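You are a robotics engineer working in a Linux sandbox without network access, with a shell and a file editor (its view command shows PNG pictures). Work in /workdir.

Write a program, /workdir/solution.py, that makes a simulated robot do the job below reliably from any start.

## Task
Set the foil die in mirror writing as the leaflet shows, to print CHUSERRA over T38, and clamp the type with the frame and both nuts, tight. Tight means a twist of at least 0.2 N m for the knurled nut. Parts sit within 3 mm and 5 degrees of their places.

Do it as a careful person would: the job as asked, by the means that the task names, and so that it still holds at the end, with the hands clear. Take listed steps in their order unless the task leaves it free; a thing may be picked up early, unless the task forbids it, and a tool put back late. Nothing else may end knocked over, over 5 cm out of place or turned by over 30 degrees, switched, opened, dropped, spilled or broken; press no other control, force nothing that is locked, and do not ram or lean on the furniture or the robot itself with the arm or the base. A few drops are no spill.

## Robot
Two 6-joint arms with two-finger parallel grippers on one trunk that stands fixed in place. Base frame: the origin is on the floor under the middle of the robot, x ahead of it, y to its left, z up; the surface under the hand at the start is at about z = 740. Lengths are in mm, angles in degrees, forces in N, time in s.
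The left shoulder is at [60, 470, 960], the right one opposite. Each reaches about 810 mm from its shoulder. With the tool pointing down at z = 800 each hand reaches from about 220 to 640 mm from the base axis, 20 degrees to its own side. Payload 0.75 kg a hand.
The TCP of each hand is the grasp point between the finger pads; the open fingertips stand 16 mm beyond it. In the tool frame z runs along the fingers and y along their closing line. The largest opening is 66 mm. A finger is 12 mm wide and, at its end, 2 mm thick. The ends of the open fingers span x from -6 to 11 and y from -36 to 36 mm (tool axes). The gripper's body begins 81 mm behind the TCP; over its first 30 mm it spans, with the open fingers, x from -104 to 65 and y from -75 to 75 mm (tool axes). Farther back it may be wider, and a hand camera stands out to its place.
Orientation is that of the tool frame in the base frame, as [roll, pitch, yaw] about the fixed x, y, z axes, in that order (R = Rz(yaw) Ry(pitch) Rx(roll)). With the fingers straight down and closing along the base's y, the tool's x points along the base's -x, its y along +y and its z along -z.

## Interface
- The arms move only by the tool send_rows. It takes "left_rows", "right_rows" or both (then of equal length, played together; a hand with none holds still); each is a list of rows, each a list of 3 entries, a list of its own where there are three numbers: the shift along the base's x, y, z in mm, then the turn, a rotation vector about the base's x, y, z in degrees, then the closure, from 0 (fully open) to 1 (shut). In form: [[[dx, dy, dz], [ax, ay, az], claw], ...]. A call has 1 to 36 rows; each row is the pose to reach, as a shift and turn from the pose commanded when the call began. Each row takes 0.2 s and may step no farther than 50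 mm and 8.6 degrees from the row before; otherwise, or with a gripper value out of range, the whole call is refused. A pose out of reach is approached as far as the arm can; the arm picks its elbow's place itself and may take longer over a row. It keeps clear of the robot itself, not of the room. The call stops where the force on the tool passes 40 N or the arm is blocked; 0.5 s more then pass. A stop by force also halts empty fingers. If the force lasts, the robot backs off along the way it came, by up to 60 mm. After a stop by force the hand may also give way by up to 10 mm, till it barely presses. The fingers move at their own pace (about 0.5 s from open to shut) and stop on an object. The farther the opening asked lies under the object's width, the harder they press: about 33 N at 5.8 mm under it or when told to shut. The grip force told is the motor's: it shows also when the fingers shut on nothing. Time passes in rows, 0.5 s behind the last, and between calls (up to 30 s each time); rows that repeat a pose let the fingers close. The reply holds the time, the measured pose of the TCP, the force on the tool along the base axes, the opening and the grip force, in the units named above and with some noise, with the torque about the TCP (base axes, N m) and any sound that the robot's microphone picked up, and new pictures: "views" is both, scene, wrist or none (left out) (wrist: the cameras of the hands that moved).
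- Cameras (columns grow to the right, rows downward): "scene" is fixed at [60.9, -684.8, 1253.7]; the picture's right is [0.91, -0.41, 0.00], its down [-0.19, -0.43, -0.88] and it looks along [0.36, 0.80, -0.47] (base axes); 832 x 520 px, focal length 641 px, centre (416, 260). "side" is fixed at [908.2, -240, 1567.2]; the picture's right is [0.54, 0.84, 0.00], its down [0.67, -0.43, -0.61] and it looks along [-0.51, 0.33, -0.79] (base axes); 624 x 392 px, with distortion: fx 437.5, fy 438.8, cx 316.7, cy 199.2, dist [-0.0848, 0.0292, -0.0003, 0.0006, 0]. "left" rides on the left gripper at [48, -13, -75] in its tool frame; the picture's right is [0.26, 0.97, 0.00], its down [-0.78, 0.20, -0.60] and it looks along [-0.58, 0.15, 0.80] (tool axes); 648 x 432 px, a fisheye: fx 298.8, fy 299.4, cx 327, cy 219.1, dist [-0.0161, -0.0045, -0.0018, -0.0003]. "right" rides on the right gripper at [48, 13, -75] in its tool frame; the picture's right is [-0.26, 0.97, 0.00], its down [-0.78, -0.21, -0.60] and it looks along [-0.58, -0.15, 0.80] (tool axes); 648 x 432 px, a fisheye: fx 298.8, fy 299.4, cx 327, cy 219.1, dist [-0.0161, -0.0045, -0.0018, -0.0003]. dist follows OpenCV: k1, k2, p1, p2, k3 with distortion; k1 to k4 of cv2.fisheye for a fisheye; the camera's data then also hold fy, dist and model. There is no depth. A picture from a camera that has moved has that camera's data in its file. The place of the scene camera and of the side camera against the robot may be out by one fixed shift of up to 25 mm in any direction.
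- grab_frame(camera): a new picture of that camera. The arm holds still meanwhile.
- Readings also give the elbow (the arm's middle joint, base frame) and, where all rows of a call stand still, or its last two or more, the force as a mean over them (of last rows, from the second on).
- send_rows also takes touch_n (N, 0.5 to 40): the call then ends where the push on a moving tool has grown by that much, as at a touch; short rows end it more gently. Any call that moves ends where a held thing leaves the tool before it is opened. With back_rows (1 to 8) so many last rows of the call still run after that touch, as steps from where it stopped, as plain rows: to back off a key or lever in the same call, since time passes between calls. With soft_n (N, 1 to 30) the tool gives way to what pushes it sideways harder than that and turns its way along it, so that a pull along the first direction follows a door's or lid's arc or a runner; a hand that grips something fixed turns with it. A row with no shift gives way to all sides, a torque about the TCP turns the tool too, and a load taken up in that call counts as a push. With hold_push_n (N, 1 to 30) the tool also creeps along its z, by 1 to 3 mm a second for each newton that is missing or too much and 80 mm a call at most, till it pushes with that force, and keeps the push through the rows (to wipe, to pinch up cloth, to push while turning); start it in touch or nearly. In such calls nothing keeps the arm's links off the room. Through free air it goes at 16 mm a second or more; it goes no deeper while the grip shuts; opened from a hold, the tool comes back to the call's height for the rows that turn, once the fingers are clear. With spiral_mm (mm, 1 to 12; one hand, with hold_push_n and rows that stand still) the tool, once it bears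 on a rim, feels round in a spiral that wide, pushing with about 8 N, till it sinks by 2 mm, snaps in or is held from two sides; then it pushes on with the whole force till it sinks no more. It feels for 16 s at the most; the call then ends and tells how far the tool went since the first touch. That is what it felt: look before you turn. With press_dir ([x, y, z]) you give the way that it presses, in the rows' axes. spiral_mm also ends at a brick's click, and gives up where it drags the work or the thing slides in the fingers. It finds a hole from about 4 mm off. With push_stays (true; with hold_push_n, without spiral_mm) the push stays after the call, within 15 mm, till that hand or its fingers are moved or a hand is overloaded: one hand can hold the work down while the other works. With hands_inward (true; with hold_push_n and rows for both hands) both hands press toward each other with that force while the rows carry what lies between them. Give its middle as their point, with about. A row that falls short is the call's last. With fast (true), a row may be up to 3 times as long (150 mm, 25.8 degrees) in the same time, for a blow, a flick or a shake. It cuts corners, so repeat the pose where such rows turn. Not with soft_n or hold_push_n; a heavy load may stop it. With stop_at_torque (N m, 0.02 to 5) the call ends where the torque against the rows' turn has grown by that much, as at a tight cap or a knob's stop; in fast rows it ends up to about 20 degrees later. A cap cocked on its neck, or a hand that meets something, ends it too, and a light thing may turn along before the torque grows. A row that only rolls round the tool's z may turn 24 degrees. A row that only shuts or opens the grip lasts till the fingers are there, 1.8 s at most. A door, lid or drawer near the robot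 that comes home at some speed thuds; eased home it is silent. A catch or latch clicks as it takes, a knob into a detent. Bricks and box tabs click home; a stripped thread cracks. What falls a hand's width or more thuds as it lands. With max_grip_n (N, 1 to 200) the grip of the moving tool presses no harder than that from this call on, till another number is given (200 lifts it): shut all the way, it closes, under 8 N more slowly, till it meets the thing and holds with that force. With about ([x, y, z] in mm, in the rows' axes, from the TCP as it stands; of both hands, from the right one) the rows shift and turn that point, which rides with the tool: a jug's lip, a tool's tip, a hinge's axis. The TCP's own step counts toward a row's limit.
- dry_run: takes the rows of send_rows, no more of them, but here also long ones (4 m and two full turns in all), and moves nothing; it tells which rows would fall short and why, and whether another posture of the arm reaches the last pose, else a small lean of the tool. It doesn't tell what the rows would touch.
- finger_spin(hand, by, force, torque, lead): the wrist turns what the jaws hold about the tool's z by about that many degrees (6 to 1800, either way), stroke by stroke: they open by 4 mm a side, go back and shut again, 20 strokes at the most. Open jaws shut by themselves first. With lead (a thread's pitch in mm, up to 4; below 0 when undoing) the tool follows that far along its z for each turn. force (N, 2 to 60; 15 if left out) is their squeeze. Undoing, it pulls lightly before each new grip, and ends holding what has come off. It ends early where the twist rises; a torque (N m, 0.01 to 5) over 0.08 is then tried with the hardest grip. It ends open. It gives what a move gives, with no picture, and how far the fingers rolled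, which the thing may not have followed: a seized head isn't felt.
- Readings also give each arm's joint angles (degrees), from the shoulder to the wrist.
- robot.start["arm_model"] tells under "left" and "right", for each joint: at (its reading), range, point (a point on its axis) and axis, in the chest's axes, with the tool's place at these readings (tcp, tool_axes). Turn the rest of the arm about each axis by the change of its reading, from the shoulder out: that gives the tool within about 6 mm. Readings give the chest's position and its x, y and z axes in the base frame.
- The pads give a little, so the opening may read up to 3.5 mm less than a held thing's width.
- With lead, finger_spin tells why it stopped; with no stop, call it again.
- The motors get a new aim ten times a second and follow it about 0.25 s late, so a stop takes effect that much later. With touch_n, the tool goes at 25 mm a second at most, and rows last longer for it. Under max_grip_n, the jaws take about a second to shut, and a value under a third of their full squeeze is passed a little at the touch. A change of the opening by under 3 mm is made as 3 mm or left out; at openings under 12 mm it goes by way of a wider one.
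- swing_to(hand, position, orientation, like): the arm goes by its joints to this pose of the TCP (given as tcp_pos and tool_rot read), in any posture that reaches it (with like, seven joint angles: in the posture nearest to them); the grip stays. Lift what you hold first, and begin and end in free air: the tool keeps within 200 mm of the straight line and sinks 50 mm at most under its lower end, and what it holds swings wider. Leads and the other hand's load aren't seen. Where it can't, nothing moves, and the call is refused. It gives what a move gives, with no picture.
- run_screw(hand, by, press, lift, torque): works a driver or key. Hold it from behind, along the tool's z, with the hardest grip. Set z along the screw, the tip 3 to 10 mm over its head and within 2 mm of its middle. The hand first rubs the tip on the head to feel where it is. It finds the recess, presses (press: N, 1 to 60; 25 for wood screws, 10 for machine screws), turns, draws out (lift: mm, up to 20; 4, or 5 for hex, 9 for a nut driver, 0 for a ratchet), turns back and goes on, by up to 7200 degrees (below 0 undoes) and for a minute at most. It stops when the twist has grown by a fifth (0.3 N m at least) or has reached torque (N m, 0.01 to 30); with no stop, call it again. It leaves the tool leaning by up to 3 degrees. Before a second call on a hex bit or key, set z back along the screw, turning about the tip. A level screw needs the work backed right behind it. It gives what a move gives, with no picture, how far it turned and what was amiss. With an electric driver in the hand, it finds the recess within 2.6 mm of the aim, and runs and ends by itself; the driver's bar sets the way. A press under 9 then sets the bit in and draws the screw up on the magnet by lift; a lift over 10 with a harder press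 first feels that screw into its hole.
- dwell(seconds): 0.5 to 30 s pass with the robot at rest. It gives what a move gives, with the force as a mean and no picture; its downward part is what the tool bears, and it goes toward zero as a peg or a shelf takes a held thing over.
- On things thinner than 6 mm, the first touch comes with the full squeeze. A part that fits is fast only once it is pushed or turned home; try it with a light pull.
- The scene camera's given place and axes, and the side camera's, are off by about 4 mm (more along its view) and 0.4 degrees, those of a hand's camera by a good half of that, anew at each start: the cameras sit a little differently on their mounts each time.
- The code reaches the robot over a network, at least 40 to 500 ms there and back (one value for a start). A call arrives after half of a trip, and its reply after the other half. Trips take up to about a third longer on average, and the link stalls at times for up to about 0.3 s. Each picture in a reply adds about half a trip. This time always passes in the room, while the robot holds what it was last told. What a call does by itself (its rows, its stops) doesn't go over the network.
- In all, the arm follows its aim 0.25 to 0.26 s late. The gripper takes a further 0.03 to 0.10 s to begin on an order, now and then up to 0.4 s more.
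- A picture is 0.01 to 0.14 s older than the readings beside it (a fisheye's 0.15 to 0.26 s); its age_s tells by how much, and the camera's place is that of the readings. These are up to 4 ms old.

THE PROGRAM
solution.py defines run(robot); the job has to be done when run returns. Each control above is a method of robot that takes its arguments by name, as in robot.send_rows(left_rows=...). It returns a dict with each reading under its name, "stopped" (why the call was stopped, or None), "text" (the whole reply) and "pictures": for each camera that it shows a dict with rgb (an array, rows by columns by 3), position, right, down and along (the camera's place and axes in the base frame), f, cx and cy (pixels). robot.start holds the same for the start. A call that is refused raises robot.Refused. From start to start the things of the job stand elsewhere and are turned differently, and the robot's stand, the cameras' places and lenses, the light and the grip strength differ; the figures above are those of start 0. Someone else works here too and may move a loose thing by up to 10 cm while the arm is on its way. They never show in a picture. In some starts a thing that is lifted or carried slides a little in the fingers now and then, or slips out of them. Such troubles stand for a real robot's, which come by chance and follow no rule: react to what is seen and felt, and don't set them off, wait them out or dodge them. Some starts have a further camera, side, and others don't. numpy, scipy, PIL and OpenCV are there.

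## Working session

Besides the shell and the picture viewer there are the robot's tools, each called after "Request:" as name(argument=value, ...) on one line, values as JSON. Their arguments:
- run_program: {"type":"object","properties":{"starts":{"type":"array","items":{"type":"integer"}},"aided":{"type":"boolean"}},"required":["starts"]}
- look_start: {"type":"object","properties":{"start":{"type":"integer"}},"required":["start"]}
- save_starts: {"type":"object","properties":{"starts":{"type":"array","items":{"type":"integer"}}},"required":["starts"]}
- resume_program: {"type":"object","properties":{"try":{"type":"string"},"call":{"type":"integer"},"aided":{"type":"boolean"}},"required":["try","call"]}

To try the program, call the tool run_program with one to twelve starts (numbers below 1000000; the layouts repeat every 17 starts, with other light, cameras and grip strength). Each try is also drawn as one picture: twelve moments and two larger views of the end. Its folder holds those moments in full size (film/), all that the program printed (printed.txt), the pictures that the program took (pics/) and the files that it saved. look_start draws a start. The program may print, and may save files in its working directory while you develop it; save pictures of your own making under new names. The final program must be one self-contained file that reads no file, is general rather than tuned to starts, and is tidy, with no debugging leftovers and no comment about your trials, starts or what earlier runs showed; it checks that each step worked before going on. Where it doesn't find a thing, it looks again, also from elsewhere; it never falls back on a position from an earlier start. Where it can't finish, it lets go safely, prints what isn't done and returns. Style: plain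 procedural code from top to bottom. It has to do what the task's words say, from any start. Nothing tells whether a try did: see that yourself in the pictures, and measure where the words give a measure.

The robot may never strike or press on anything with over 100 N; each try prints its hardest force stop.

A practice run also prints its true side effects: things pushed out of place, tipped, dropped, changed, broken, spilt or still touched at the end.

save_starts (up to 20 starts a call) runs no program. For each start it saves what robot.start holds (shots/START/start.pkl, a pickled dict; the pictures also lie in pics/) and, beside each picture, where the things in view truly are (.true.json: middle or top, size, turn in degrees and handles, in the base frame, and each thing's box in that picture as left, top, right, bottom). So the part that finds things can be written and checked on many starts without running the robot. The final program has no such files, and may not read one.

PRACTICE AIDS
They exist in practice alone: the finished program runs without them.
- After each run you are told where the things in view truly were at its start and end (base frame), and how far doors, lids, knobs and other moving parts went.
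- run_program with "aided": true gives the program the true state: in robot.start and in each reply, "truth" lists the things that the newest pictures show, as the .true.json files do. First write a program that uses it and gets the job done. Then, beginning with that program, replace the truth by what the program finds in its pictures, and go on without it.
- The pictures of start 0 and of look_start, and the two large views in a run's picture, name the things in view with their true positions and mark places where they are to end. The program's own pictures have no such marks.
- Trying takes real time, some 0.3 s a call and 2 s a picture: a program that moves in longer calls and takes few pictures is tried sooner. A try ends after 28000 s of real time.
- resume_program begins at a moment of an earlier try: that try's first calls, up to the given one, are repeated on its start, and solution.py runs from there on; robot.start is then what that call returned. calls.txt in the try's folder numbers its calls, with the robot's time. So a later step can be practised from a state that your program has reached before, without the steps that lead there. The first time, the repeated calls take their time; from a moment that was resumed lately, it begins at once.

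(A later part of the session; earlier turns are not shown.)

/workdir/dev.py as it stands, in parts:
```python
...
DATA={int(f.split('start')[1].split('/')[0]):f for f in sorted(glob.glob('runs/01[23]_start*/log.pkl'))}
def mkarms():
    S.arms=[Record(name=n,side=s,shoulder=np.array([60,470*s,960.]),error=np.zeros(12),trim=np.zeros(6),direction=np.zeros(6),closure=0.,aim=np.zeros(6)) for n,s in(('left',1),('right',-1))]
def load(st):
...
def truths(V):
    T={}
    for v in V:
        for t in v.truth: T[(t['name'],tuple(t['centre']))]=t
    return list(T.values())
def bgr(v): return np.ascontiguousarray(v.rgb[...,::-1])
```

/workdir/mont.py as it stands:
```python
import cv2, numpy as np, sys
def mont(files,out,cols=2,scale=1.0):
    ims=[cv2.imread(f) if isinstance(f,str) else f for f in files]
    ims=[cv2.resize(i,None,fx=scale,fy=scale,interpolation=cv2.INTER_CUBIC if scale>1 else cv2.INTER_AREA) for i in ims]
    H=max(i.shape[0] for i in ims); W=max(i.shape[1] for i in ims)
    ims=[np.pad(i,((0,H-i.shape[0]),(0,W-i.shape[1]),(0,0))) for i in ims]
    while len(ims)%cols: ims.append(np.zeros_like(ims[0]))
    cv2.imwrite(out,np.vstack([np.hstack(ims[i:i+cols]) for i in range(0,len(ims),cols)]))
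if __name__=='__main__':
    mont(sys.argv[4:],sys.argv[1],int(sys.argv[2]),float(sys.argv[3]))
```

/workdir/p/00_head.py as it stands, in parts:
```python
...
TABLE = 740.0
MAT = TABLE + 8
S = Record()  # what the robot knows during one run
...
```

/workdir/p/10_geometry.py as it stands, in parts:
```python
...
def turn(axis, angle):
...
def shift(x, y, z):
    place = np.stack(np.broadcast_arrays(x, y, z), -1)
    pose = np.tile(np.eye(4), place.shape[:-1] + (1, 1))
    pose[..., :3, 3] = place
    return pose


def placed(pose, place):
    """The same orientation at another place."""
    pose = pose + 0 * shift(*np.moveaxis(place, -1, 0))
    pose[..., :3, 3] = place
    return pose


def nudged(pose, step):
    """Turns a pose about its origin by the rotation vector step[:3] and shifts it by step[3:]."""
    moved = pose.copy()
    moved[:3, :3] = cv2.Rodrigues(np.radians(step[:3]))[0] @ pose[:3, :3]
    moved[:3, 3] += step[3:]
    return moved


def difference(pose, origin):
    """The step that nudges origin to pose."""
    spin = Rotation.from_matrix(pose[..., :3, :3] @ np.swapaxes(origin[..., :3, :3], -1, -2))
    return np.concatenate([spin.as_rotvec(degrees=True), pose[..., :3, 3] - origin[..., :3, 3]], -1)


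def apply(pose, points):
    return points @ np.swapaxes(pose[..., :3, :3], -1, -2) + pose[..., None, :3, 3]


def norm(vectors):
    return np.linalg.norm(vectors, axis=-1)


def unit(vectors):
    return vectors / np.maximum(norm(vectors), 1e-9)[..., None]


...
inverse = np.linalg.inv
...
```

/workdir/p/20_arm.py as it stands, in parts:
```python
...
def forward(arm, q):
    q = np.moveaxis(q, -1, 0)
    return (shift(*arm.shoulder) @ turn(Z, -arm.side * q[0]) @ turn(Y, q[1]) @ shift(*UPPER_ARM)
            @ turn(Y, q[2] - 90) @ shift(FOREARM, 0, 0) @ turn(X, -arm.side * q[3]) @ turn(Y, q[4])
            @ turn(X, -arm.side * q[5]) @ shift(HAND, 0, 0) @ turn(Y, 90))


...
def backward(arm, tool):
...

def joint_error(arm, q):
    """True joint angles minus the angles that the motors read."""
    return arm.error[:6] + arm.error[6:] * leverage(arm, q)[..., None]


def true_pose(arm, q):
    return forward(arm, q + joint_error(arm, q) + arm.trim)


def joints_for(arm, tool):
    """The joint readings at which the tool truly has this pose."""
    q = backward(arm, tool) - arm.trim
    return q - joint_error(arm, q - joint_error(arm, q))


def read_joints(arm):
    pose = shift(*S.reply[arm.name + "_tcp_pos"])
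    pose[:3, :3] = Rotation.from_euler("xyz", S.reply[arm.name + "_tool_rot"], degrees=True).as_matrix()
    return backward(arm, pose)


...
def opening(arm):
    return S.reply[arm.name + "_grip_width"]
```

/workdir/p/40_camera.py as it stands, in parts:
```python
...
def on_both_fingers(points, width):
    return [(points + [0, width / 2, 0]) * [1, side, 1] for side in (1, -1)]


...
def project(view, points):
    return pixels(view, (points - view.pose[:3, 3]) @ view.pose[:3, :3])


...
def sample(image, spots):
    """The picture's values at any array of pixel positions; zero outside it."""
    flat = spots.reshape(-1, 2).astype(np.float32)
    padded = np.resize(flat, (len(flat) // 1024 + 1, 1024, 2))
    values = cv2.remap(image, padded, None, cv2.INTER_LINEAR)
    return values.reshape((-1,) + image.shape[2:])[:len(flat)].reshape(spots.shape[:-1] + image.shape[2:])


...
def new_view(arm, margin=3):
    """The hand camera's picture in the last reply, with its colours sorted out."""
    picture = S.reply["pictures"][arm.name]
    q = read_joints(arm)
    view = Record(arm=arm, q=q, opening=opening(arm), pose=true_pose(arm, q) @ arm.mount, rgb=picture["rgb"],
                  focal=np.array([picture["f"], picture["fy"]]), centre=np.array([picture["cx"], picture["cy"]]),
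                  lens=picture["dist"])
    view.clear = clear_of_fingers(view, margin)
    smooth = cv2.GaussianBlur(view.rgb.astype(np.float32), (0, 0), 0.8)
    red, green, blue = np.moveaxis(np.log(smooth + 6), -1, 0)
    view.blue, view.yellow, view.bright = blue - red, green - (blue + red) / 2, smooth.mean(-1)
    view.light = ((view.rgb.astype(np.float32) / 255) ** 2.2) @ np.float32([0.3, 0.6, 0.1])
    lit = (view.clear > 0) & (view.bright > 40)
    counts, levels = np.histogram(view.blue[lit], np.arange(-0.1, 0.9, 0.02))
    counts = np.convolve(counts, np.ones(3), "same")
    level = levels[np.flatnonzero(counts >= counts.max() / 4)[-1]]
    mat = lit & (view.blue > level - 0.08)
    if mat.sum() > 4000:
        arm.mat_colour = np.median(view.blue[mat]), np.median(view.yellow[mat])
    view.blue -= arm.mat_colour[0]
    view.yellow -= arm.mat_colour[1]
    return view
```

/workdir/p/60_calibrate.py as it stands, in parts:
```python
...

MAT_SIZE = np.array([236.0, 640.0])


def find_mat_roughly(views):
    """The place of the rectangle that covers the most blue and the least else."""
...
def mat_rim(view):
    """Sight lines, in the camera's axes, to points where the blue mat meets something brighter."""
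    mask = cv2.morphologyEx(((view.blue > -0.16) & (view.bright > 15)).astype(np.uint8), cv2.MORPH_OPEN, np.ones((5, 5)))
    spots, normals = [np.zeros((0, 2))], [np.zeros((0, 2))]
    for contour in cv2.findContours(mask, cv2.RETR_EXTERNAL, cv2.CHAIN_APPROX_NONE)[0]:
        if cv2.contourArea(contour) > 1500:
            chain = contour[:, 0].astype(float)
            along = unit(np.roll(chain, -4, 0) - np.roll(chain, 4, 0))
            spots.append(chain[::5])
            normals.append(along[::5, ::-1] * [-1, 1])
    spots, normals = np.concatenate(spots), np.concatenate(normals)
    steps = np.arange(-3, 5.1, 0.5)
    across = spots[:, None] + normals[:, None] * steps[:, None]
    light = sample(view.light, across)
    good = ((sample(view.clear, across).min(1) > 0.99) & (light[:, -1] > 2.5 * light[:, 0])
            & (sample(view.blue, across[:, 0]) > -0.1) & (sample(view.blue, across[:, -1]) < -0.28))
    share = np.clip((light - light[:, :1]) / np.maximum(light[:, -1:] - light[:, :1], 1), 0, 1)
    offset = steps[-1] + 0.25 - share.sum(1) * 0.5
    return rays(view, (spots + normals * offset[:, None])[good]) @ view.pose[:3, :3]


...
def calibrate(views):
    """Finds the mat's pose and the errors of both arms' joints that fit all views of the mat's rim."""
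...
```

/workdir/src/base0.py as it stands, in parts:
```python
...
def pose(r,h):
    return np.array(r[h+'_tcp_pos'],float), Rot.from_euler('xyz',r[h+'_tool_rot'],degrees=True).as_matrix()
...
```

View /workdir/v/a.png

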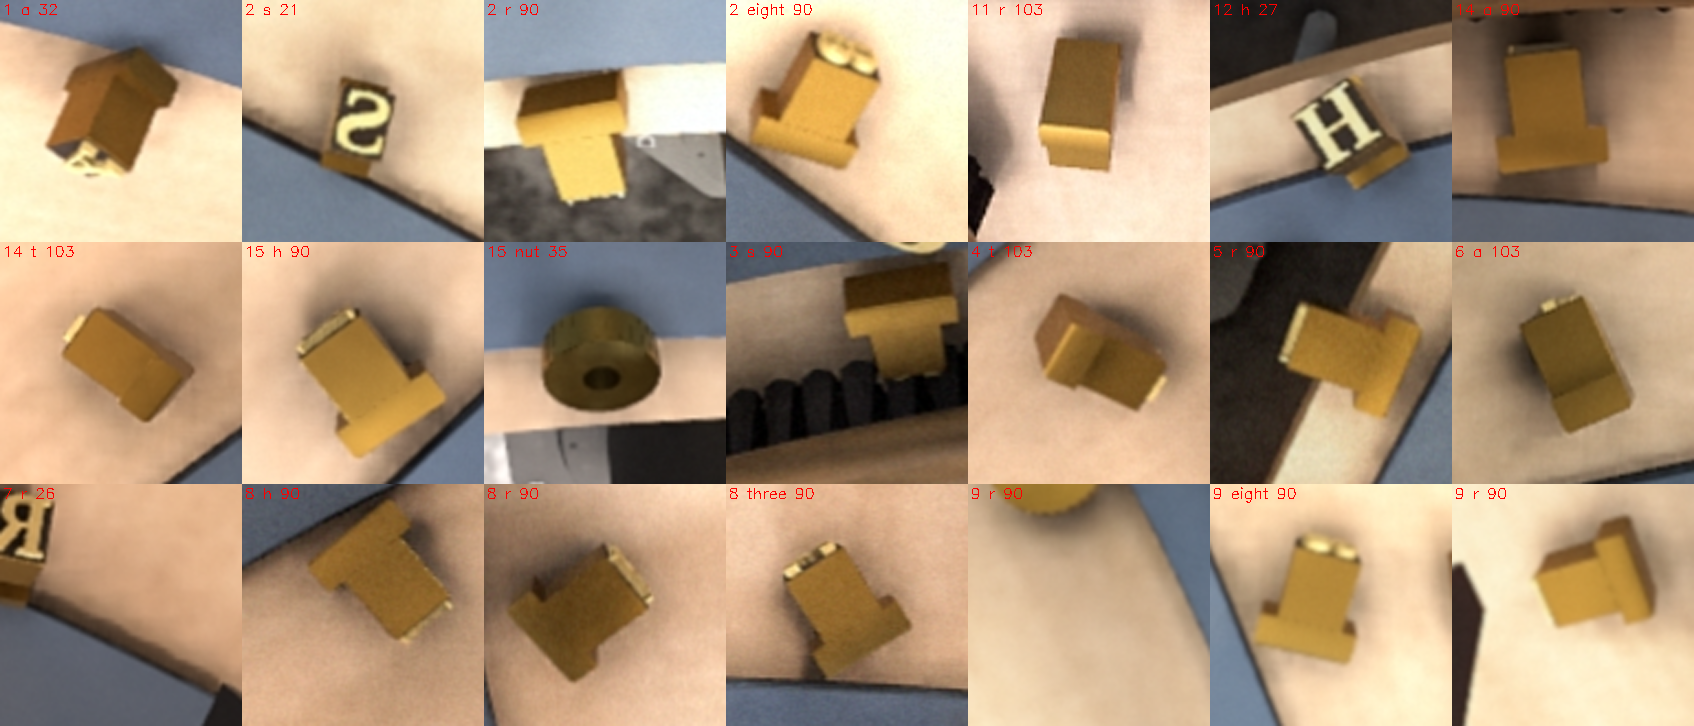

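```bash
cd /workdir; python3 - <<'E'
s=open('p/40_camera.py').read()
s=s.replace("((view.rgb.astype(np.float32) / 255) ** 2.2) @ np.float32([0.3, 0.6, 0.1])","(view.rgb.astype(np.float32) / 255) ** 2.2")
open('p/40_camera.py','w').write(s)
s=open('p/60_calibrate.py').read()
s=s.replace("sample(view.light, across)","sample(view.light, across) @ [0.3, 0.6, 0.1]").replace("MAT_SIZE = np.array([236.0, 640.0])\n\n\n","")
open('p/60_calibrate.py','w').write(s)
E
cat > p/45_shapes.py <<'E'
# ---------------------------------------------------------------- shapes of the things

MAT_SIZE = np.array([236.0, 640.0])
WIDTHS = dict(zip("CHUSERAT386BO", (14, 16, 15, 12, 13, 14, 15, 14, 12, 13, 13, 14, 15)))
TYPE_HEIGHT, FACE_HEIGHT, FOOT_HEIGHT = 28.0, 26.5, 8.0
HOLDER_TOP, POCKET_FLOOR, STUD_TOP, STUD_X, ROW_Y = 20.0, 13.0, 40.0, 75.0, 18.0


def ring(corners):
    corners = np.array(corners, float)
    return np.stack([corners, np.roll(corners, -1, 0)], 1)


def rectangle(x, y0, y1, z):
    return ring([(-x, y0, z), (x, y0, z), (x, y1, z), (-x, y1, z)])


def circle(x, z, radius, count=16):
    angle = np.arange(count) * 2 * np.pi / count
    return ring(np.c_[x + radius * np.cos(angle), radius * np.sin(angle), np.full(count, z)])


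def prism(lower, upper):
    return np.concatenate([lower, upper, np.stack([lower[:, 0], upper[:, 0]], 1)])


def block(x, y0, y1, z0, z1):
    return prism(rectangle(x, y0, y1, z0), rectangle(x, y0, y1, z1))


def new_shape(edges, boxes, spacing):
    """A shape has points along its edges, to be looked for in pictures, and boxes (x0, y0, z0, x1, y1, z1) that hide things."""
    edges = np.concatenate(edges)
    span = edges[:, 1] - edges[:, 0]
    counts = np.maximum(norm(span) // spacing, 1).astype(int)
    which = np.repeat(np.arange(len(edges)), counts)
    share = np.concatenate([np.arange(1, count + 1) / (count + 1) for count in counts])
    return Record(points=edges[which, 0] + span[which] * share[:, None], along=unit(span)[which], which=which,
                  boxes=np.sort(np.reshape(boxes, (-1, 2, 3)).astype(float), 1))


def type_shape(width):
    x = width / 2
    profile = [(12, 0), (12, FOOT_HEIGHT), (8, FOOT_HEIGHT), (8, FACE_HEIGHT)]
    profile += [(-y, z) for y, z in profile[::-1]]
    return new_shape([prism(*(ring([(side, y, z) for y, z in profile]) for side in (-x, x)))],
                     [(-x, -12, 0, x, 12, FOOT_HEIGHT), (-x, -8, 0, x, 8, FACE_HEIGHT)], 1.6)


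def plate_boxes(x, y, long_x, short_x, near, far, z0, z1):
    """The boxes that make up a plate with a long and a short opening."""
    return ([(-x, y0, z0, x, y1, z1) for y0, y1 in ((far, y), (-near, near), (-y, -far))]
            + [(side * end, 0, z0, side * x, row * y, z1) for side in (1, -1) for end, row in ((long_x, 1), (short_x, -1))])


MAT_SHAPE = new_shape([block(118, -320, 320, TABLE - MAT, 0)], [(-118, -320, TABLE - MAT, 118, 320, 0)], 8)
HOLDER_SHAPE = new_shape(
    [block(92.3, -40, 40, 0, HOLDER_TOP), block(59, 5.4, 30.6, POCKET_FLOOR, HOLDER_TOP),
     block(20.5, -30.6, -5.4, POCKET_FLOOR, HOLDER_TOP)],
    plate_boxes(92.3, 40, 59, 20.5, 5.4, 30.6, 0, HOLDER_TOP) + [(-92.3, -40, 0, 92.3, 40, POCKET_FLOOR)]
    + [(x - 4, -4, 0, x + 4, 4, STUD_TOP) for x in (-STUD_X, STUD_X)], 3)
FRAME_SHAPE = new_shape(
    [block(90, -30, 30, 0, 8), block(59.7, 9.2, 26.8, 0, 8), block(21.3, -26.8, -9.2, 0, 8),
     circle(STUD_X, 8, 4.6), circle(-STUD_X, 8, 4.6)], plate_boxes(90, 30, 59.7, 21.3, 9.2, 26.8, 0, 8), 3)
NUT_SHAPE = new_shape([circle(0, 10, 13, 32), circle(0, 0, 13, 32), circle(0, 10, 4)],
                      [(-x, -y, 0, x, y, 10) for x, y in ((12.4, 3.4), (11.1, 6.4), (9.1, 9.1), (6.4, 11.1), (3.4, 12.4))], 3)
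TYPE_SHAPES = {width: type_shape(width) for width in set(WIDTHS.values())}


E
cat > p/50_edges.py <<'E'
# ---------------------------------------------------------------- fitting shapes to the edges in pictures

def hidden(eye, points, thing):
    back = inverse(thing.pose)
    eye, points = apply(back, eye[None]), apply(back, points)
    reach = norm(points - eye)[:, None]
    ray = (points - eye)[:, None] / reach[..., None] + 1e-9
    first, second = (thing.shape.boxes[:, 0] + 0.03 - eye) / ray, (thing.shape.boxes[:, 1] - 0.03 - eye) / ray
    enter, leave = np.minimum(first, second).max(2), np.maximum(first, second).min(2)
    return ((enter < leave) & (leave > 0) & (enter < reach - 0.02)).any(1)


def edge_offsets(view, spots, normals, reach):
    """How far along each normal the picture has an edge, and how clear it is."""
    steps = np.arange(-reach - 1, reach + 1.1, 0.5)
    beside = normals[:, ::-1] * [1.5, -1.5]
    profile = sum(sample(view.light, (spots + side * beside)[:, None] + normals[:, None] * steps[:, None]) for side in (-1, 0, 1)) / 3
    slope = norm(profile[:, 2:] - profile[:, :-2])
    before, middle, after, steps = slope[:, :-2], slope[:, 1:-1], slope[:, 2:], steps[2:-2]
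    contrast = (middle >= before) * (middle > after) * middle / (norm(profile[:, 2:-2]) + 0.01) ** 0.55
    best = (np.minimum(contrast, 0.1 + contrast / 10) * np.exp(-(steps / reach) ** 2)).argmax(1)
    pick = np.arange(len(best)), best
    offset = steps[best] + (before - after)[pick] / np.minimum(before - 2 * middle + after, -1e-9)[pick] / 4
    return offset, np.clip(contrast[pick] / 0.05 - 0.35, 0, 1)


def edge_misses(view, thing, others, reach):
    """Visible edge points of a thing, with the pixels by which they miss the picture's edges and the pixels per mm of a shift."""
    eye, points = view.pose[:3, 3], apply(thing.pose, thing.shape.points)
    seen = np.flatnonzero((sample(view.clear, project(view, points)) > 0.99) & (norm(points - eye) < 420))
    for other in [thing] + others:
        seen = seen[~hidden(eye, points[seen], other)]
    points, along, which = points[seen], thing.shape.along[seen] @ thing.pose[:3, :3].T, thing.shape.which[seen]
    spots = project(view, points)
    slopes = np.stack([project(view, points + axis * 0.1) - spots for axis in np.eye(3)], 1) * 10
    along = unit(np.einsum("ni,nij->nj", along, slopes))
    normals = along[:, ::-1] * [-1, 1]
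    offsets, weights = edge_offsets(view, spots, normals, reach)
    if reach < 3:
        apart = spots[:, None] - spots
        crowded = ((np.abs(np.sum(apart * normals[:, None], 2)) < 2.5) & (np.abs(np.sum(apart * along[:, None], 2)) < 5)
                   & (np.abs(along @ along.T) > 0.93) & (which[:, None] != which) & (np.abs(which[:, None] - which) > 1))
        weights[crowded.any(1)] = 0
    return points, offsets, np.einsum("nij,nj->ni", slopes, normals), weights


def fit(views, things, spread, reaches=(6, 4, 2.5, 2, 2), others=(), axes=np.eye(4), pivot=None):
    """The rigid motion that lays the things' edges on the pictures' edges, and the share of edge points that then agree.

    spread gives the likely turn about and shift along the given axes; the turn is about the pivot.
    """
    pivot = things[0].pose[:3, 3] if pivot is None else pivot
    frame = np.kron(np.eye(2), axes[:3, :3])
    prior = frame @ np.diag(1 / np.square(spread, dtype=float)) @ frame.T
    step, motion = np.zeros(6), np.eye(4)
    for reach in reaches:
        moved = [Record(shape=thing.shape, pose=motion @ thing.pose) for thing in things]
        found = [edge_misses(view, thing, [other for other in moved if other is not thing] + list(others), reach)
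                 for view in views for thing in moved]
        points, misses, slopes, weights = (np.concatenate(column) for column in zip(*found))
        slopes = np.c_[np.radians(np.cross(points - pivot - step[3:], slopes)), slopes]
        change = np.zeros(6)
        for _ in range(5):
            trust = weights / (1 + ((misses - slopes @ change) * 4 / reach) ** 2) * 4 / reach**2
            change = np.linalg.solve(slopes.T * trust @ slopes + prior, slopes.T * trust @ misses - prior @ step)
        step += change
        motion = nudged(shift(*pivot), step) @ shift(*-pivot)
    return motion, np.sum(weights * (np.abs(misses - slopes @ change) < 1)) / max(len(weights), 20)


E
cat >> dev.py <<'E'
NAMES={'three':'3','eight':'8','six':'6'}
def tthing(t):
    n=t['name']; c=t['centre']; P=shift(c[0],c[1],t['foot_top_z'][0])@turn(Z,t['yaw'])
    if n=='type board': return Record(kind='mat',shape=MAT_SHAPE,pose=shift(c[0],c[1],MAT)@turn(Z,t['yaw']+90),t=t,glyph=None)
    if n=='type holder': return Record(kind='holder',shape=HOLDER_SHAPE,pose=P,t=t,glyph=None)
    if n=='clamp frame': return Record(kind='frame',shape=FRAME_SHAPE,pose=P,t=t,glyph=None)
    if n=='knurled nut': return Record(kind='nut',shape=NUT_SHAPE,pose=P,t=t,glyph=None)
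    if n.endswith(' type'):
        g=n.split()[1]; g=NAMES.get(g,g.upper()); return Record(kind='type',glyph=g,shape=TYPE_SHAPES[WIDTHS[g]],pose=P,t=t)
def tthings(v): return [x for x in map(tthing,v.truth) if x]
def overlay(v,things,sc=2,col=(0,255,0),im=None,allpts=False):
    if im is None: im=cv2.resize(bgr(v),None,fx=sc,fy=sc,interpolation=cv2.INTER_CUBIC)
    for th in things:
        P,o,_,w=edge_misses(v,th,[x for x in things if x is not th],3)
        for p,ww in zip(project(v,P),w): cv2.circle(im,tuple(np.round(((p+.5)*sc-.5)*8).astype(int)),6,col if ww>.3 else (0,0,255),-1,cv2.LINE_AA,3)
    return im
E
cat > tcam.py <<'E'
from dev import *
for st in map(int,sys.argv[1:]):
    V=load(st); C=[v for v in V if v.phase<3]
    for v in V: v.rim=mat_rim(v)
    S.mat=find_mat_roughly(V[:4]); calibrate(C)
    mat=tthing([t for t in truths(V) if t['name']=='type board'][0]); G=mat.pose@inverse(S.mat); out=[]; ims=[]; t=time.time()
    for v in V:
        v.pose=G@true_pose(v.arm,v.q)@v.arm.mount
        T=[mat]+[x for x in tthings(v) if x.kind!='mat' and x.t['tilt']==0 and norm(x.pose[:3,3]-v.pose[:3,3])<330]
        best=None; p0=v.pose
        for R in [(12,9,6,4,3,2,2),(5,3,2,2)]:
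            v.pose=p0; m,q=fit([v],T,[1.5]*3+[6]*3,R,pivot=v.pose[:3,3])
            if best is None or q>best[1]: best=m,q
        v.pose=inverse(best[0])@p0; out.append((v.arm.name,v.q,v.pose,best[1],v.arm.mount,len(T)))
        if len(sys.argv)==2 and len(out) in(6,10,22,30): ims.append(overlay(v,T,1.4))
    print(st,np.array([o[3] for o in out]),time.time()-t); pickle.dump(out,open(f'v/cam{st}.pkl','wb'))
    if ims: mont.mont(ims,'v/a.png',2,1)
E
python3 tcam.py 3
```

```text
3 [0.04 0.31 0.78 0.94 0.4  0.57 0.63 0.61 0.69 0.67 0.67 0.49 0.61 0.64 0.53 0.48 0.66 0.65 0.31 0.71 0.75 0.57 0.73 0.47 0.33 0.74 0.64 0.54 0.49 0.76 0.74 0.38 0.32
 0.76 0.2  0.68 0.31] 6.428765296936035
```

View /workdir/v/a.png

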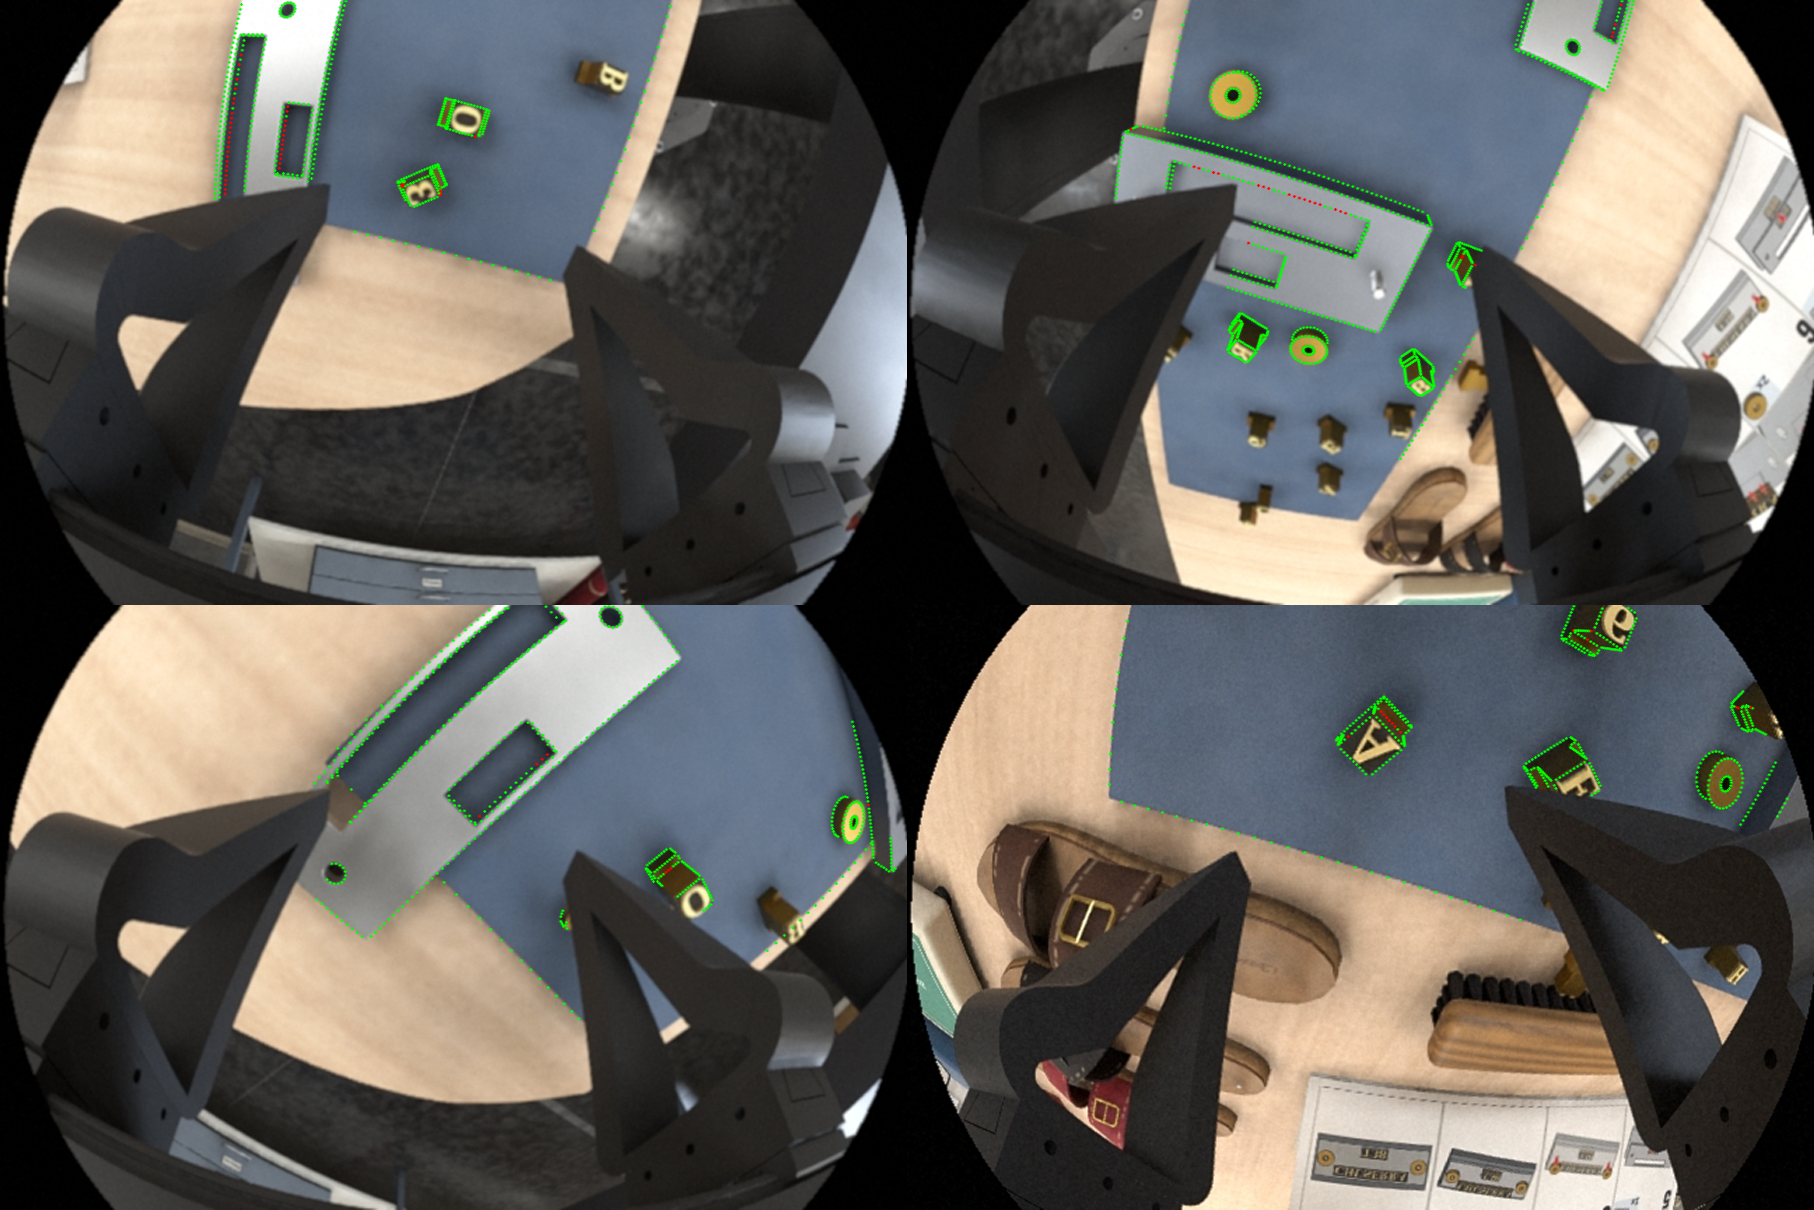

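```bash
cd /workdir; cat > tcam.py <<'E'
from dev import *
def key(t): return (t['name'],tuple(t['centre']))
def world(V):
    # things per view: latest known entry for each identity
    ALL={}
    for i,v in enumerate(V):
        for t in v.truth:
            x=tthing(t)
            if x: ALL.setdefault(key(t),x).__dict__.setdefault('seen',[]).append(i)
    A=list(ALL.values())
    for x in A:
        x.p0=x.pose.copy(); same=[y for y in A if y.t['name']==x.t['name']]; n=2 if x.t['name'] in('knurled nut','letter r type') else 1
        x.span=(0,999) if len(same)<=n else (min(x.seen),max(x.seen))
    return A
def near(A,i,v): return [x for x in A if x.span[0]<=i<=x.span[1] and x.t['tilt']==0 and (x.kind=='mat' or norm(x.pose[:3,3]-v.pose[:3,3])<330)]
def ba(V,A,reach):
    N=6*(len(V)+len(A)); H=np.zeros((N,N)); g=np.zeros(N); Q=[]
    for i,v in enumerate(V):
        T=near(A,i,v); good=tot=0
        for x in T:
            P,m,s,w=edge_misses(v,x,[y for y in T if y is not x and norm(y.pose[:3,3]-x.pose[:3,3])<130],reach); k=len(V)+[a is x for a in A].index(True)
            J=np.c_[-np.radians(np.cross(P-v.pose[:3,3],s)),-s,np.radians(np.cross(P-x.pose[:3,3],s)),s]; ww=w/(1+(m*4/reach)**2)*4/reach**2; idx=np.r_[6*i+np.arange(6),6*k+np.arange(6)]
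            H[np.ix_(idx,idx)]+=J.T*ww@J; g[idx]+=J.T@(ww*m); good+=(w*(abs(m)<1)).sum(); tot+=len(m)
        Q.append(good/max(tot,20)); v.H=H[6*i:6*i+6,6*i:6*i+6].copy()
        j=6*i+np.arange(6); p=1/np.array([1.5]*3+[6]*3)**2; H[j,j]+=p; g[j]-=p*difference(v.pose,v.p0)
    for k,x in enumerate(A):
        j=6*(len(V)+k)+np.arange(6); p=1/np.array([.3,.3,.1,.1,.1,.1] if x.kind=='frame' else [.001,.001,.1,.1,.1,.001])**2; H[j,j]+=p; g[j]-=p*difference(x.pose,x.p0)
    d=np.linalg.solve(H,g).reshape(-1,6)
    for o,s in zip(V+A,d): o.pose=nudged(o.pose,s)
    return np.array(Q)
if __name__=='__main__':
  for st in map(int,sys.argv[1:]):
    V=load(st); C=[v for v in V if v.phase<3]
    for v in V: v.rim=mat_rim(v)
    S.mat=find_mat_roughly(V[:4]); calibrate(C); A=world(V); t=time.time()
    mat=[x for x in A if x.kind=='mat'][0]; G=mat.pose@inverse(S.mat)
    for rep in range(2):
      for i,v in enumerate(V):
        p0=v.p0=(G if rep==0 else np.eye(4))@true_pose(v.arm,v.q)@v.arm.mount; v.pose=p0; T=near(A,i,v); best=None
        for R in [(14,10,7,4,3,2),(5,3,2)][rep:]:
            m,q=fit([v],T,[1.5]*3+[6]*3,R,pivot=v.pose[:3,3])
            if best is None or q>best[1]: best=m,q
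        v.pose=inverse(best[0])@p0; v.Q=best[1]
      if rep==0:
        for arm in S.arms:
            own=[v for v in V if v.arm is arm and v.Q>.45]; m0=arm.mount
            def f(x):
                arm.error=x[:12]; arm.mount=nudged(m0,x[12:]); d=difference(true_pose(arm,np.array([v.q for v in own]))@arm.mount,np.array([v.pose for v in own]))
                return np.r_[(d*[3,3,3,1,1,1]).ravel(),x[6:12]*2,x[12:15]*3,x[15:]*.3]
            f(least_squares(f,np.zeros(18),loss='cauchy',f_scale=1.5).x); arm.m0=m0
    for r in (3,2.5,2,2,2): Q=ba(V,A,r)
    print(st,np.median(Q).round(2),(Q<.5).sum(),'t %.0f'%(time.time()-t),flush=True)
    pickle.dump(([(v.arm.name,v.q,v.pose,q,v.arm.m0,v.H,v.phase) for v,q in zip(V,Q)],[(x.t,x.pose,x.span) for x in A]),open(f'v/cam{st}.pkl','wb'))
E
export OMP_NUM_THREADS=1 OPENBLAS_NUM_THREADS=1; python3 tcam.py 0 1 2 3 4 5 6 & python3 tcam.py 7 8 9 11 12 14 15; wait
```

```text
7 0.47 20 t 10
0 0.61 5 t 10
1 0.68 4 t 8
8 0.64 5 t 9
2 0.66 6 t 7
9 0.63 8 t 9
3 0.67 4 t 10
11 0.7 4 t 10
4 0.63 5 t 10
12 0.65 4 t 10
5 0.66 3 t 11
14 0.69 1 t 8
15 0.7 2 t 9
6 0.66 5 t 10
```

```bash
cd /workdir; cat > tmod.py <<'E'
from dev import *
mkarms()
def study(name,spread,show=False):
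    RES=[];XS=[]
    for st in DATA:
        C=pickle.load(open(f'v/cam{st}.pkl','rb'))[0]
        for arm in S.arms:
            own=[c for c in C if c[0]==arm.name and c[3]>.56 and c[6]>0]
            if len(own)<10: continue
            q=np.array([c[1] for c in own]); P=np.array([c[2] for c in own]); m0=own[0][4]
            W=np.array([np.linalg.cholesky(inverse(inverse(c[5]*.1+np.eye(6)*1e-4)+np.diag([.1]*3+[.5]*3)**2)).T for c in own])
            def model(x):
                arm.error=x[:12]; return nudged(shift(*arm.shoulder),x[18:24])@shift(*-arm.shoulder)@true_pose(arm,q)@nudged(m0,x[12:18])
            def f(x): return np.r_[np.einsum('nij,nj->ni',W,difference(model(x*spread),P)).ravel(),x]
            x=least_squares(f,np.zeros(24),loss='soft_l1',f_scale=2).x*spread
            M=model(x); tc=inverse(m0)@shift(0,0,30); d=difference(P@tc,M@tc); RES.append(d); XS.append(x)
            if show: print(st,arm.name[0],len(own),x[:6],x[6:12],x[12:18],x[18:])
    R=np.concatenate(RES); print(name,'med',np.median(abs(R),0),'p90',np.percentile(abs(R),90,0)); XS=np.array(XS); print('  mean',XS.mean(0),'\n  sd  ',XS.std(0))
e=1e-4
study('const',np.array([3]*6+[e]*6+[.3]*3+[2.5]*3+[e]*6))
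study('lever',np.array([3]*6+[.5]*6+[.3]*3+[2.5]*3+[e]*6))
study('base',np.array([3]*6+[.5]*6+[.3]*3+[2.5]*3+[1,1,e,5,5,5]))
E
python3 tmod.py
```

```text
const med [0.09 0.12 0.05 0.4  0.47 0.37] p90 [0.25 0.32 0.16 1.09 1.48 0.99]
  mean [ 0.11  0.03 -0.15 -0.46  0.31 -0.2  -0.   -0.   -0.   -0.   -0.    0.   -0.01 -0.03 -0.01 -0.22  0.35  0.47  0.    0.   -0.    0.    0.   -0.  ] 
  sd   [0.99 0.54 0.79 2.21 1.39 2.04 0.   0.   0.   0.   0.   0.   0.18 0.18 0.02 2.41 1.3  2.58 0.   0.   0.   0.   0.   0.  ]
lever med [0.08 0.11 0.05 0.3  0.42 0.31] p90 [0.24 0.3  0.15 0.89 1.44 0.84]
  mean [ 0.12  0.07 -0.19 -0.47  0.35 -0.19 -0.03 -0.02 -0.02  0.01 -0.05 -0.01 -0.01 -0.04 -0.01 -0.2   0.34  0.36 -0.    0.    0.    0.    0.   -0.  ] 
  sd   [1.   0.62 0.84 2.21 1.38 2.04 0.1  0.09 0.28 0.11 0.21 0.12 0.18 0.18 0.02 2.38 1.3  2.47 0.   0.   0.   0.   0.   0.  ]
base med [0.06 0.08 0.04 0.16 0.18 0.22] p90 [0.19 0.23 0.11 0.52 0.59 0.62]
  mean [ 0.17 -0.16 -0.04 -0.48  0.34 -0.15 -0.04 -0.01  0.01  0.   -0.05 -0.01 -0.01 -0.04 -0.01 -0.22  0.41  0.28  0.01  0.09  0.    0.68  0.08 -0.55] 
  sd   [0.72 0.26 0.3  2.18 1.16 1.94 0.04 0.05 0.08 0.08 0.09 0.08 0.18 0.18 0.02 2.32 1.32 2.42 0.18 0.23 0.   4.4  1.7  1.2 ]
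```

```bash
cd /workdir; sed -i '/^study/d' tmod.py; cat >> tmod.py <<'E'
study('base',np.array([3]*6+[e]*6+[.3]*3+[2.5]*3+[e,e,e,10,10,10]),True)
E
python3 tmod.py | sed 's/\[ *-\?0\. *-\?0\. *-\?0\. *-\?0\. *-\?0\. *-\?0\. *\]//'
```

```text
1 l 15 [ 0.01  0.   -0.2  -0.37 -1.44 -1.97]  [ 0.07 -0.09  0.01  0.84  0.77 -1.71] [ 0.    0.   -0.   -6.8  -1.02 -0.9 ]
1 r 17 [ 1.86  0.22 -0.11 -5.72 -0.24 -0.13]  [ 0.04  0.25 -0.02  0.35  1.74 -1.13] [-0.   -0.    0.   -1.49  3.04 -0.22]
2 l 14 [-0.09 -0.39 -0.32  0.14  0.7  -0.06]  [-0.17 -0.2  -0.01  4.68 -0.24 -0.99] [-0.    0.    0.   -0.92 -0.22 -4.31]
2 r 16 [ 0.7  -0.25  0.29 -2.63  0.74  0.86]  [-0.15 -0.01 -0.01 -5.02  0.37  2.59] [-0.   -0.    0.    3.21  3.01 -3.42]
0 l 17 [ 0.55 -0.13 -0.06 -1.92  1.04  0.89]  [-0.01 -0.07 -0.03  1.76  1.43  2.26] [-0.    0.   -0.    2.58 -1.55 -2.22]
11 l 16 [ 0.12 -0.01 -0.29 -0.17  1.17 -0.36]  [-0.09 -0.44 -0.02 -0.52  2.2   0.6 ] [-0.    0.   -0.    2.37  0.27 -0.87]
11 r 16 [-0.67 -0.67  0.2   2.27  1.61 -0.56]  [ 0.25 -0.1  -0.03 -2.44  1.46  5.68] [ 0.    0.   -0.    5.05 -1.2  -4.15]
12 l 13 [ 0.52 -0.12 -0.24 -1.75 -2.81  0.42]  [-0.   -0.04 -0.01  0.96  0.45 -1.71] [ -0.     0.    -0.   -11.56  -1.5   -1.07]
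12 r 17 [-0.49 -0.29 -0.19  1.66  1.52 -2.05]  [-0.02  0.13 -0.04  0.65  2.37 -2.45] [ 0.    0.   -0.    3.43 -1.08 -2.28]
14 l 18 [ 0.71 -0.02 -0.22 -2.12 -1.59 -0.17]  [ 0.26 -0.03  0.01 -1.28 -0.7   2.2 ] [-0.    0.   -0.   -6.9  -0.78 -1.27]
14 r 14 [ 0.89  0.26 -0.19 -2.61 -1.05 -1.72]  [-0.13 -0.18 -0.02 -3.94 -0.84 -0.33] [-0.   -0.    0.   -4.02  1.47  0.84]
15 l 17 [ 0.55  0.05  0.1  -1.59  1.46  0.24]  [ 0.24  0.22 -0.01  0.69  0.6   1.92] [ 0.   -0.   -0.    5.53 -0.43 -0.23]
15 r 14 [ 0.04  0.29 -0.21 -0.41  0.73 -4.7 ]  [-0.1   0.1  -0.05 -1.44  0.69 -0.16] [-0.   -0.   -0.    1.44  0.81  0.49]
3 l 12 [ 0.4   0.07  0.06 -1.33  0.9   2.76]  [-0.19 -0.02 -0.06  2.59  2.05 -4.51] [ 0.   -0.    0.    3.67 -0.87  2.15]
3 r 15 [ 1.03 -0.1  -0.27 -2.83  1.25 -1.67]  [ 0.33 -0.15 -0.01 -1.68 -1.11  1.96] [ 0.    0.    0.    2.9   1.75 -1.44]
4 l 16 [-0.08 -0.1  -0.06  0.19  0.92 -0.51]  [-0.2   0.23 -0.    2.9  -0.05 -2.7 ] [-0.    0.   -0.    2.35  0.16 -0.57]
4 r 14 [ 0.48 -0.05  0.49 -1.23 -0.11 -0.4 ]  [-0.04  0.07  0.    2.05 -0.    1.14] [ 0.   -0.    0.    2.62 -0.02  1.77]
5 l 19 [-0.31 -0.31  0.67  0.89  0.39 -2.84]  [ 0.29 -0.24  0.05  0.49 -2.48 -3.2 ] [ 0.   -0.    0.    4.45  0.83  1.84]
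5 r 14 [ 1.03  0.14 -0.14 -3.36  0.17  4.09]  [-0.24 -0.29  0.03 -2.48 -0.29  0.35] [-0.   -0.    0.   -0.37  2.39 -1.48]
6 l 12 [-0.32 -0.22 -0.24  0.69 -1.63  2.61]  [-0.18  0.01 -0.02  0.62 -0.41 -0.99] [-0.    0.    0.   -8.05 -0.77 -2.03]
6 r 18 [-0.32 -0.33  0.32  1.23  0.9  -2.  ]  [-0.01 -0.04 -0.03 -3.57  0.21  4.01] [ 0.    0.   -0.    4.18 -1.17 -0.68]
7 r 15 [-1.05 -0.07  0.12  3.12  1.45 -0.04]  [ 0.29  0.15 -0.   -3.7  -0.52  4.08] [ 0.   -0.   -0.    5.64 -1.83  0.31]
8 l 18 [-1.22 -0.57  0.32  3.67  1.17 -1.88]  [-0.14 -0.28  0.03  1.04 -0.89 -0.99] [-0.    0.    0.    4.16  2.06 -0.35]
8 r 14 [-1.03 -0.62  0.64  3.41  0.86  2.32]  [-0.16 -0.16 -0.01  0.01  3.76 -0.91] [ 0.    0.   -0.    5.37 -2.44 -0.53]
9 l 18 [ 0.05 -0.04  0.09 -0.44 -0.72  2.22]  [-0.14  0.21 -0.02  1.18 -0.15 -0.17] [ 0.   -0.    0.   -2.25 -0.43  0.2 ]
base med [0.07 0.1  0.05 0.17 0.21 0.27] p90 [0.21 0.28 0.13 0.61 0.64 0.79]
  mean [ 0.13 -0.13  0.02 -0.45  0.3  -0.19 -0.   -0.   -0.   -0.   -0.    0.   -0.01 -0.04 -0.01 -0.21  0.42  0.19 -0.    0.    0.    0.66  0.02 -0.82] 
  sd   [0.72 0.25 0.29 2.23 1.17 1.95 0.   0.   0.   0.   0.   0.   0.18 0.18 0.02 2.32 1.32 2.41 0.   0.   0.   4.68 1.5  1.64]
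```

```bash
cd /workdir; cat > tmod2.py <<'E'
from dev import *
mkarms()
def study(name,spread,model,show=False):
    RES=[];XS=[];cost=0; spread=np.array(spread,float)
    for st in DATA:
        C=pickle.load(open(f'v/cam{st}.pkl','rb'))[0]
        for arm in S.arms:
            own=[c for c in C if c[0]==arm.name and c[3]>.56 and c[6]>0]
            if len(own)<10: continue
            q=np.array([c[1] for c in own]); P=np.array([c[2] for c in own]); m0=own[0][4]
            W=np.array([np.linalg.cholesky(inverse(inverse(c[5]*.1+np.eye(6)*1e-4)+np.diag([.05]*3+[.2]*3)**2)).T for c in own])
            sp=np.r_[.25,.25,.1,2.5,2.5,2.5,spread]
            def full(x): return model(arm,q,x[6:])@nudged(m0,x[:6])
            def f(x): return np.r_[np.einsum('nij,nj->ni',W,difference(full(x*sp),P)).ravel(),x]
            r=least_squares(f,np.zeros(len(sp)),loss='soft_l1',f_scale=2); x=r.x*sp; cost+=r.cost
            M=full(x); tc=inverse(m0)@shift(0,0,30); d=difference(P@tc,M@tc); RES.append(d); XS.append(x)
            if show: print(st,arm.name[0],x[6:])
    R=np.concatenate(RES); print(name,'cost %.0f'%cost,'med',np.median(abs(R),0),'p90',np.percentile(abs(R),90,0)); XS=np.array(XS); print('  mean',XS.mean(0),'\n  sd  ',XS.std(0)); return XS
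if __name__=='__main__':
  study('base',[1,.4,.4,3,2,3,5,3,3],lambda a,q,x:shift(*x[6:9])@forward(a,q+x[:6]))
  X_=study('split',[1,.4,.4,3,2,3,5,3,3,1,1,1,3,3],lambda a,q,x:shift(*x[6:9])@placed(forward(a,q+x[:6]),forward(a,q+x[:6]+np.r_[x[9:14],0])[:,:3,3]))
  print(np.corrcoef(X_[:,6:].T))
  study('orient only',[1,.4,.4,3,2,3,5,3,3],lambda a,q,x:shift(*x[6:9])@placed(forward(a,q+x[:6]),forward(a,q)[:,:3,3]))
E
python3 tmod2.py
```

```text
base cost 713 med [0.07 0.12 0.05 0.2  0.2  0.28] p90 [0.21 0.34 0.13 0.67 0.63 0.8 ]
  mean [-0.01 -0.04 -0.   -0.22  0.43  0.22  0.14 -0.12  0.02 -0.46  0.28 -0.18  0.55  0.02 -0.73] 
  sd   [0.18 0.18 0.   2.34 1.33 2.63 0.72 0.23 0.26 2.21 1.17 1.97 4.67 1.44 1.42]
split cost 653 med [0.07 0.1  0.05 0.19 0.18 0.28] p90 [0.22 0.29 0.13 0.68 0.59 0.79]
  mean [-0.01 -0.04 -0.   -0.2   0.43  0.24  0.23 -0.03 -0.01 -0.45  0.22 -0.09  0.42  0.02 -0.86 -0.1  -0.1   0.02 -0.03  0.06] 
  sd   [0.19 0.18 0.   2.34 1.34 2.62 0.59 0.11 0.12 2.23 1.15 1.93 4.72 1.33 1.6  0.23 0.19 0.2  0.19 0.19]
[[ 1.    0.09 -0.17 -0.95 -0.32  0.07 -0.36  0.56  0.04  0.43  0.68 -0.33  0.3  -0.49]
 [ 0.09  1.    0.88 -0.26  0.03 -0.09  0.28  0.19  0.73  0.56  0.2  -0.04  0.48  0.07]
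 [-0.17  0.88  1.    0.05  0.23 -0.09  0.53  0.11  0.71  0.32 -0.25  0.41  0.35  0.07]
 [-0.95 -0.26  0.05  1.    0.33 -0.1   0.34 -0.53 -0.12 -0.66 -0.74  0.38 -0.39  0.43]
 [-0.32  0.03  0.23  0.33  1.   -0.14  0.94  0.19  0.06 -0.15 -0.4   0.39  0.08 -0.13]
 [ 0.07 -0.09 -0.09 -0.1  -0.14  1.   -0.13 -0.17 -0.13  0.15  0.03 -0.01 -0.2   0.1 ]
 [-0.36  0.28  0.53  0.34  0.94 -0.13  1.    0.18  0.3  -0.05 -0.47  0.55  0.15 -0.09]
 [ 0.56  0.19  0.11 -0.53  0.19 -0.17  0.18  1.    0.23  0.22  0.34  0.05  0.25 -0.39]
 [ 0.04  0.73  0.71 -0.12  0.06 -0.13  0.3   0.23  1.    0.34  0.21  0.27  0.31 -0.24]
 [ 0.43  0.56  0.32 -0.66 -0.15  0.15 -0.05  0.22  0.34  1.    0.51 -0.27  0.25 -0.08]
 [ 0.68  0.2  -0.25 -0.74 -0.4   0.03 -0.47  0.34  0.21  0.51  1.   -0.71  0.34 -0.31]
 [-0.33 -0.04  0.41  0.38  0.39 -0.01  0.55  0.05  0.27 -0.27 -0.71  1.   -0.06 -0.26]
 [ 0.3   0.48  0.35 -0.39  0.08 -0.2   0.15  0.25  0.31  0.25  0.34 -0.06  1.   -0.46]
 [-0.49  0.07  0.07  0.43 -0.13  0.1  -0.09 -0.39 -0.24 -0.08 -0.31 -0.26 -0.46  1.  ]]
orient only cost 2859 med [0.12 0.15 0.05 0.51 0.54 0.51] p90 [0.39 0.46 0.18 1.65 2.2  1.79]
  mean [-0.01 -0.07 -0.   -0.05  0.29  0.87  0.47 -0.03 -0.03 -0.45  0.33  0.15  0.27 -0.62  1.03] 
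  sd   [0.23 0.19 0.   2.36 1.44 2.95 2.01 0.17 0.17 2.28 1.24 2.54 1.08 2.97 1.75]
```

```bash
cd /workdir; python3 - <<'E'
s=open('p/20_arm.py').read()
a=s.index('def joint_error'); b=s.index('def read_joints')
s=s[:a]+'''def true_pose(arm, q):
    """Where the tool really is at these readings: the joints and the shoulder's place are off by the arm's errors."""
    return shift(*arm.error[6:]) @ forward(arm, q + arm.error[:6] + arm.trim)


def joints_for(arm, tool):
    """The joint readings at which the tool truly has this pose."""
    return backward(arm, shift(*-arm.error[6:]) @ tool) - arm.error[:6] - arm.trim


'''+s[b:]
open('p/20_arm.py','w').write(s)
s=open('dev.py').read().replace('np.zeros(12)','np.zeros(9)'); open('dev.py','w').write(s)
E
cat > tfin.py <<'E'
from dev import *
# joint fit of the finger edges and each camera's translation
VS=[]
for st in DATA:
    V=load(st)
    for arm in S.arms:
        own=[v for v in V if v.arm is arm and v.phase in(1,2)]
        for v in own: v.pose=arm.mount.copy(); v.clear[:]=1; v.blue=v.yellow=v.bright=None
        m=Record(**own[0].__dict__); m.light=np.mean([v.light**.5 for v in own],0)**2; m.rgb=(m.light**(1/2.2)*255).astype(np.uint8); m.st=st; m.opening=np.mean([v.opening for v in own]); VS.append(m)
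pickle.dump(VS,open('v/fing.pkl','wb'))
print([round(v.opening,2) for v in VS])
ims=[]
for v in VS[:2]:
    im=cv2.resize(bgr(v),None,fx=3,fy=3,interpolation=cv2.INTER_CUBIC); im=(255*(im/255.)**.6).astype(np.uint8)
    for e in [((6,.2,16.4),(-3.4,.2,16.4)),((6,2.5,16.4),(17,26,-37)),((-3.4,.2,16.4),(-22,5.5,-37)),((6,.2,16.4),(16.6,5.5,-37))]:
        for P in on_both_fingers(np.linspace(*e,15),v.opening):
            for p in project(v,P): cv2.circle(im,tuple(np.round(((p+.5)*3-.5)*8).astype(int)),9,(0,255,0),-1,cv2.LINE_AA,3)
    ims.append(im[330:1100,100:1900])
mont.mont(ims,'v/a.png',1,1)
E
python3 tfin.py
```

```text
[np.float64(65.9), np.float64(65.9), np.float64(66.1), np.float64(66.1), np.float64(65.9), np.float64(65.9), np.float64(65.9), np.float64(65.9), np.float64(66.0), np.float64(66.0), np.float64(65.9), np.float64(65.9), np.float64(65.9), np.float64(65.9), np.float64(65.9), np.float64(65.9), np.float64(65.9), np.float64(65.9), np.float64(66.0), np.float64(66.0), np.float64(66.0), np.float64(66.0), np.float64(66.0), np.float64(66.0), np.float64(65.9), np.float64(65.9), np.float64(66.1), np.float64(66.1)]
```

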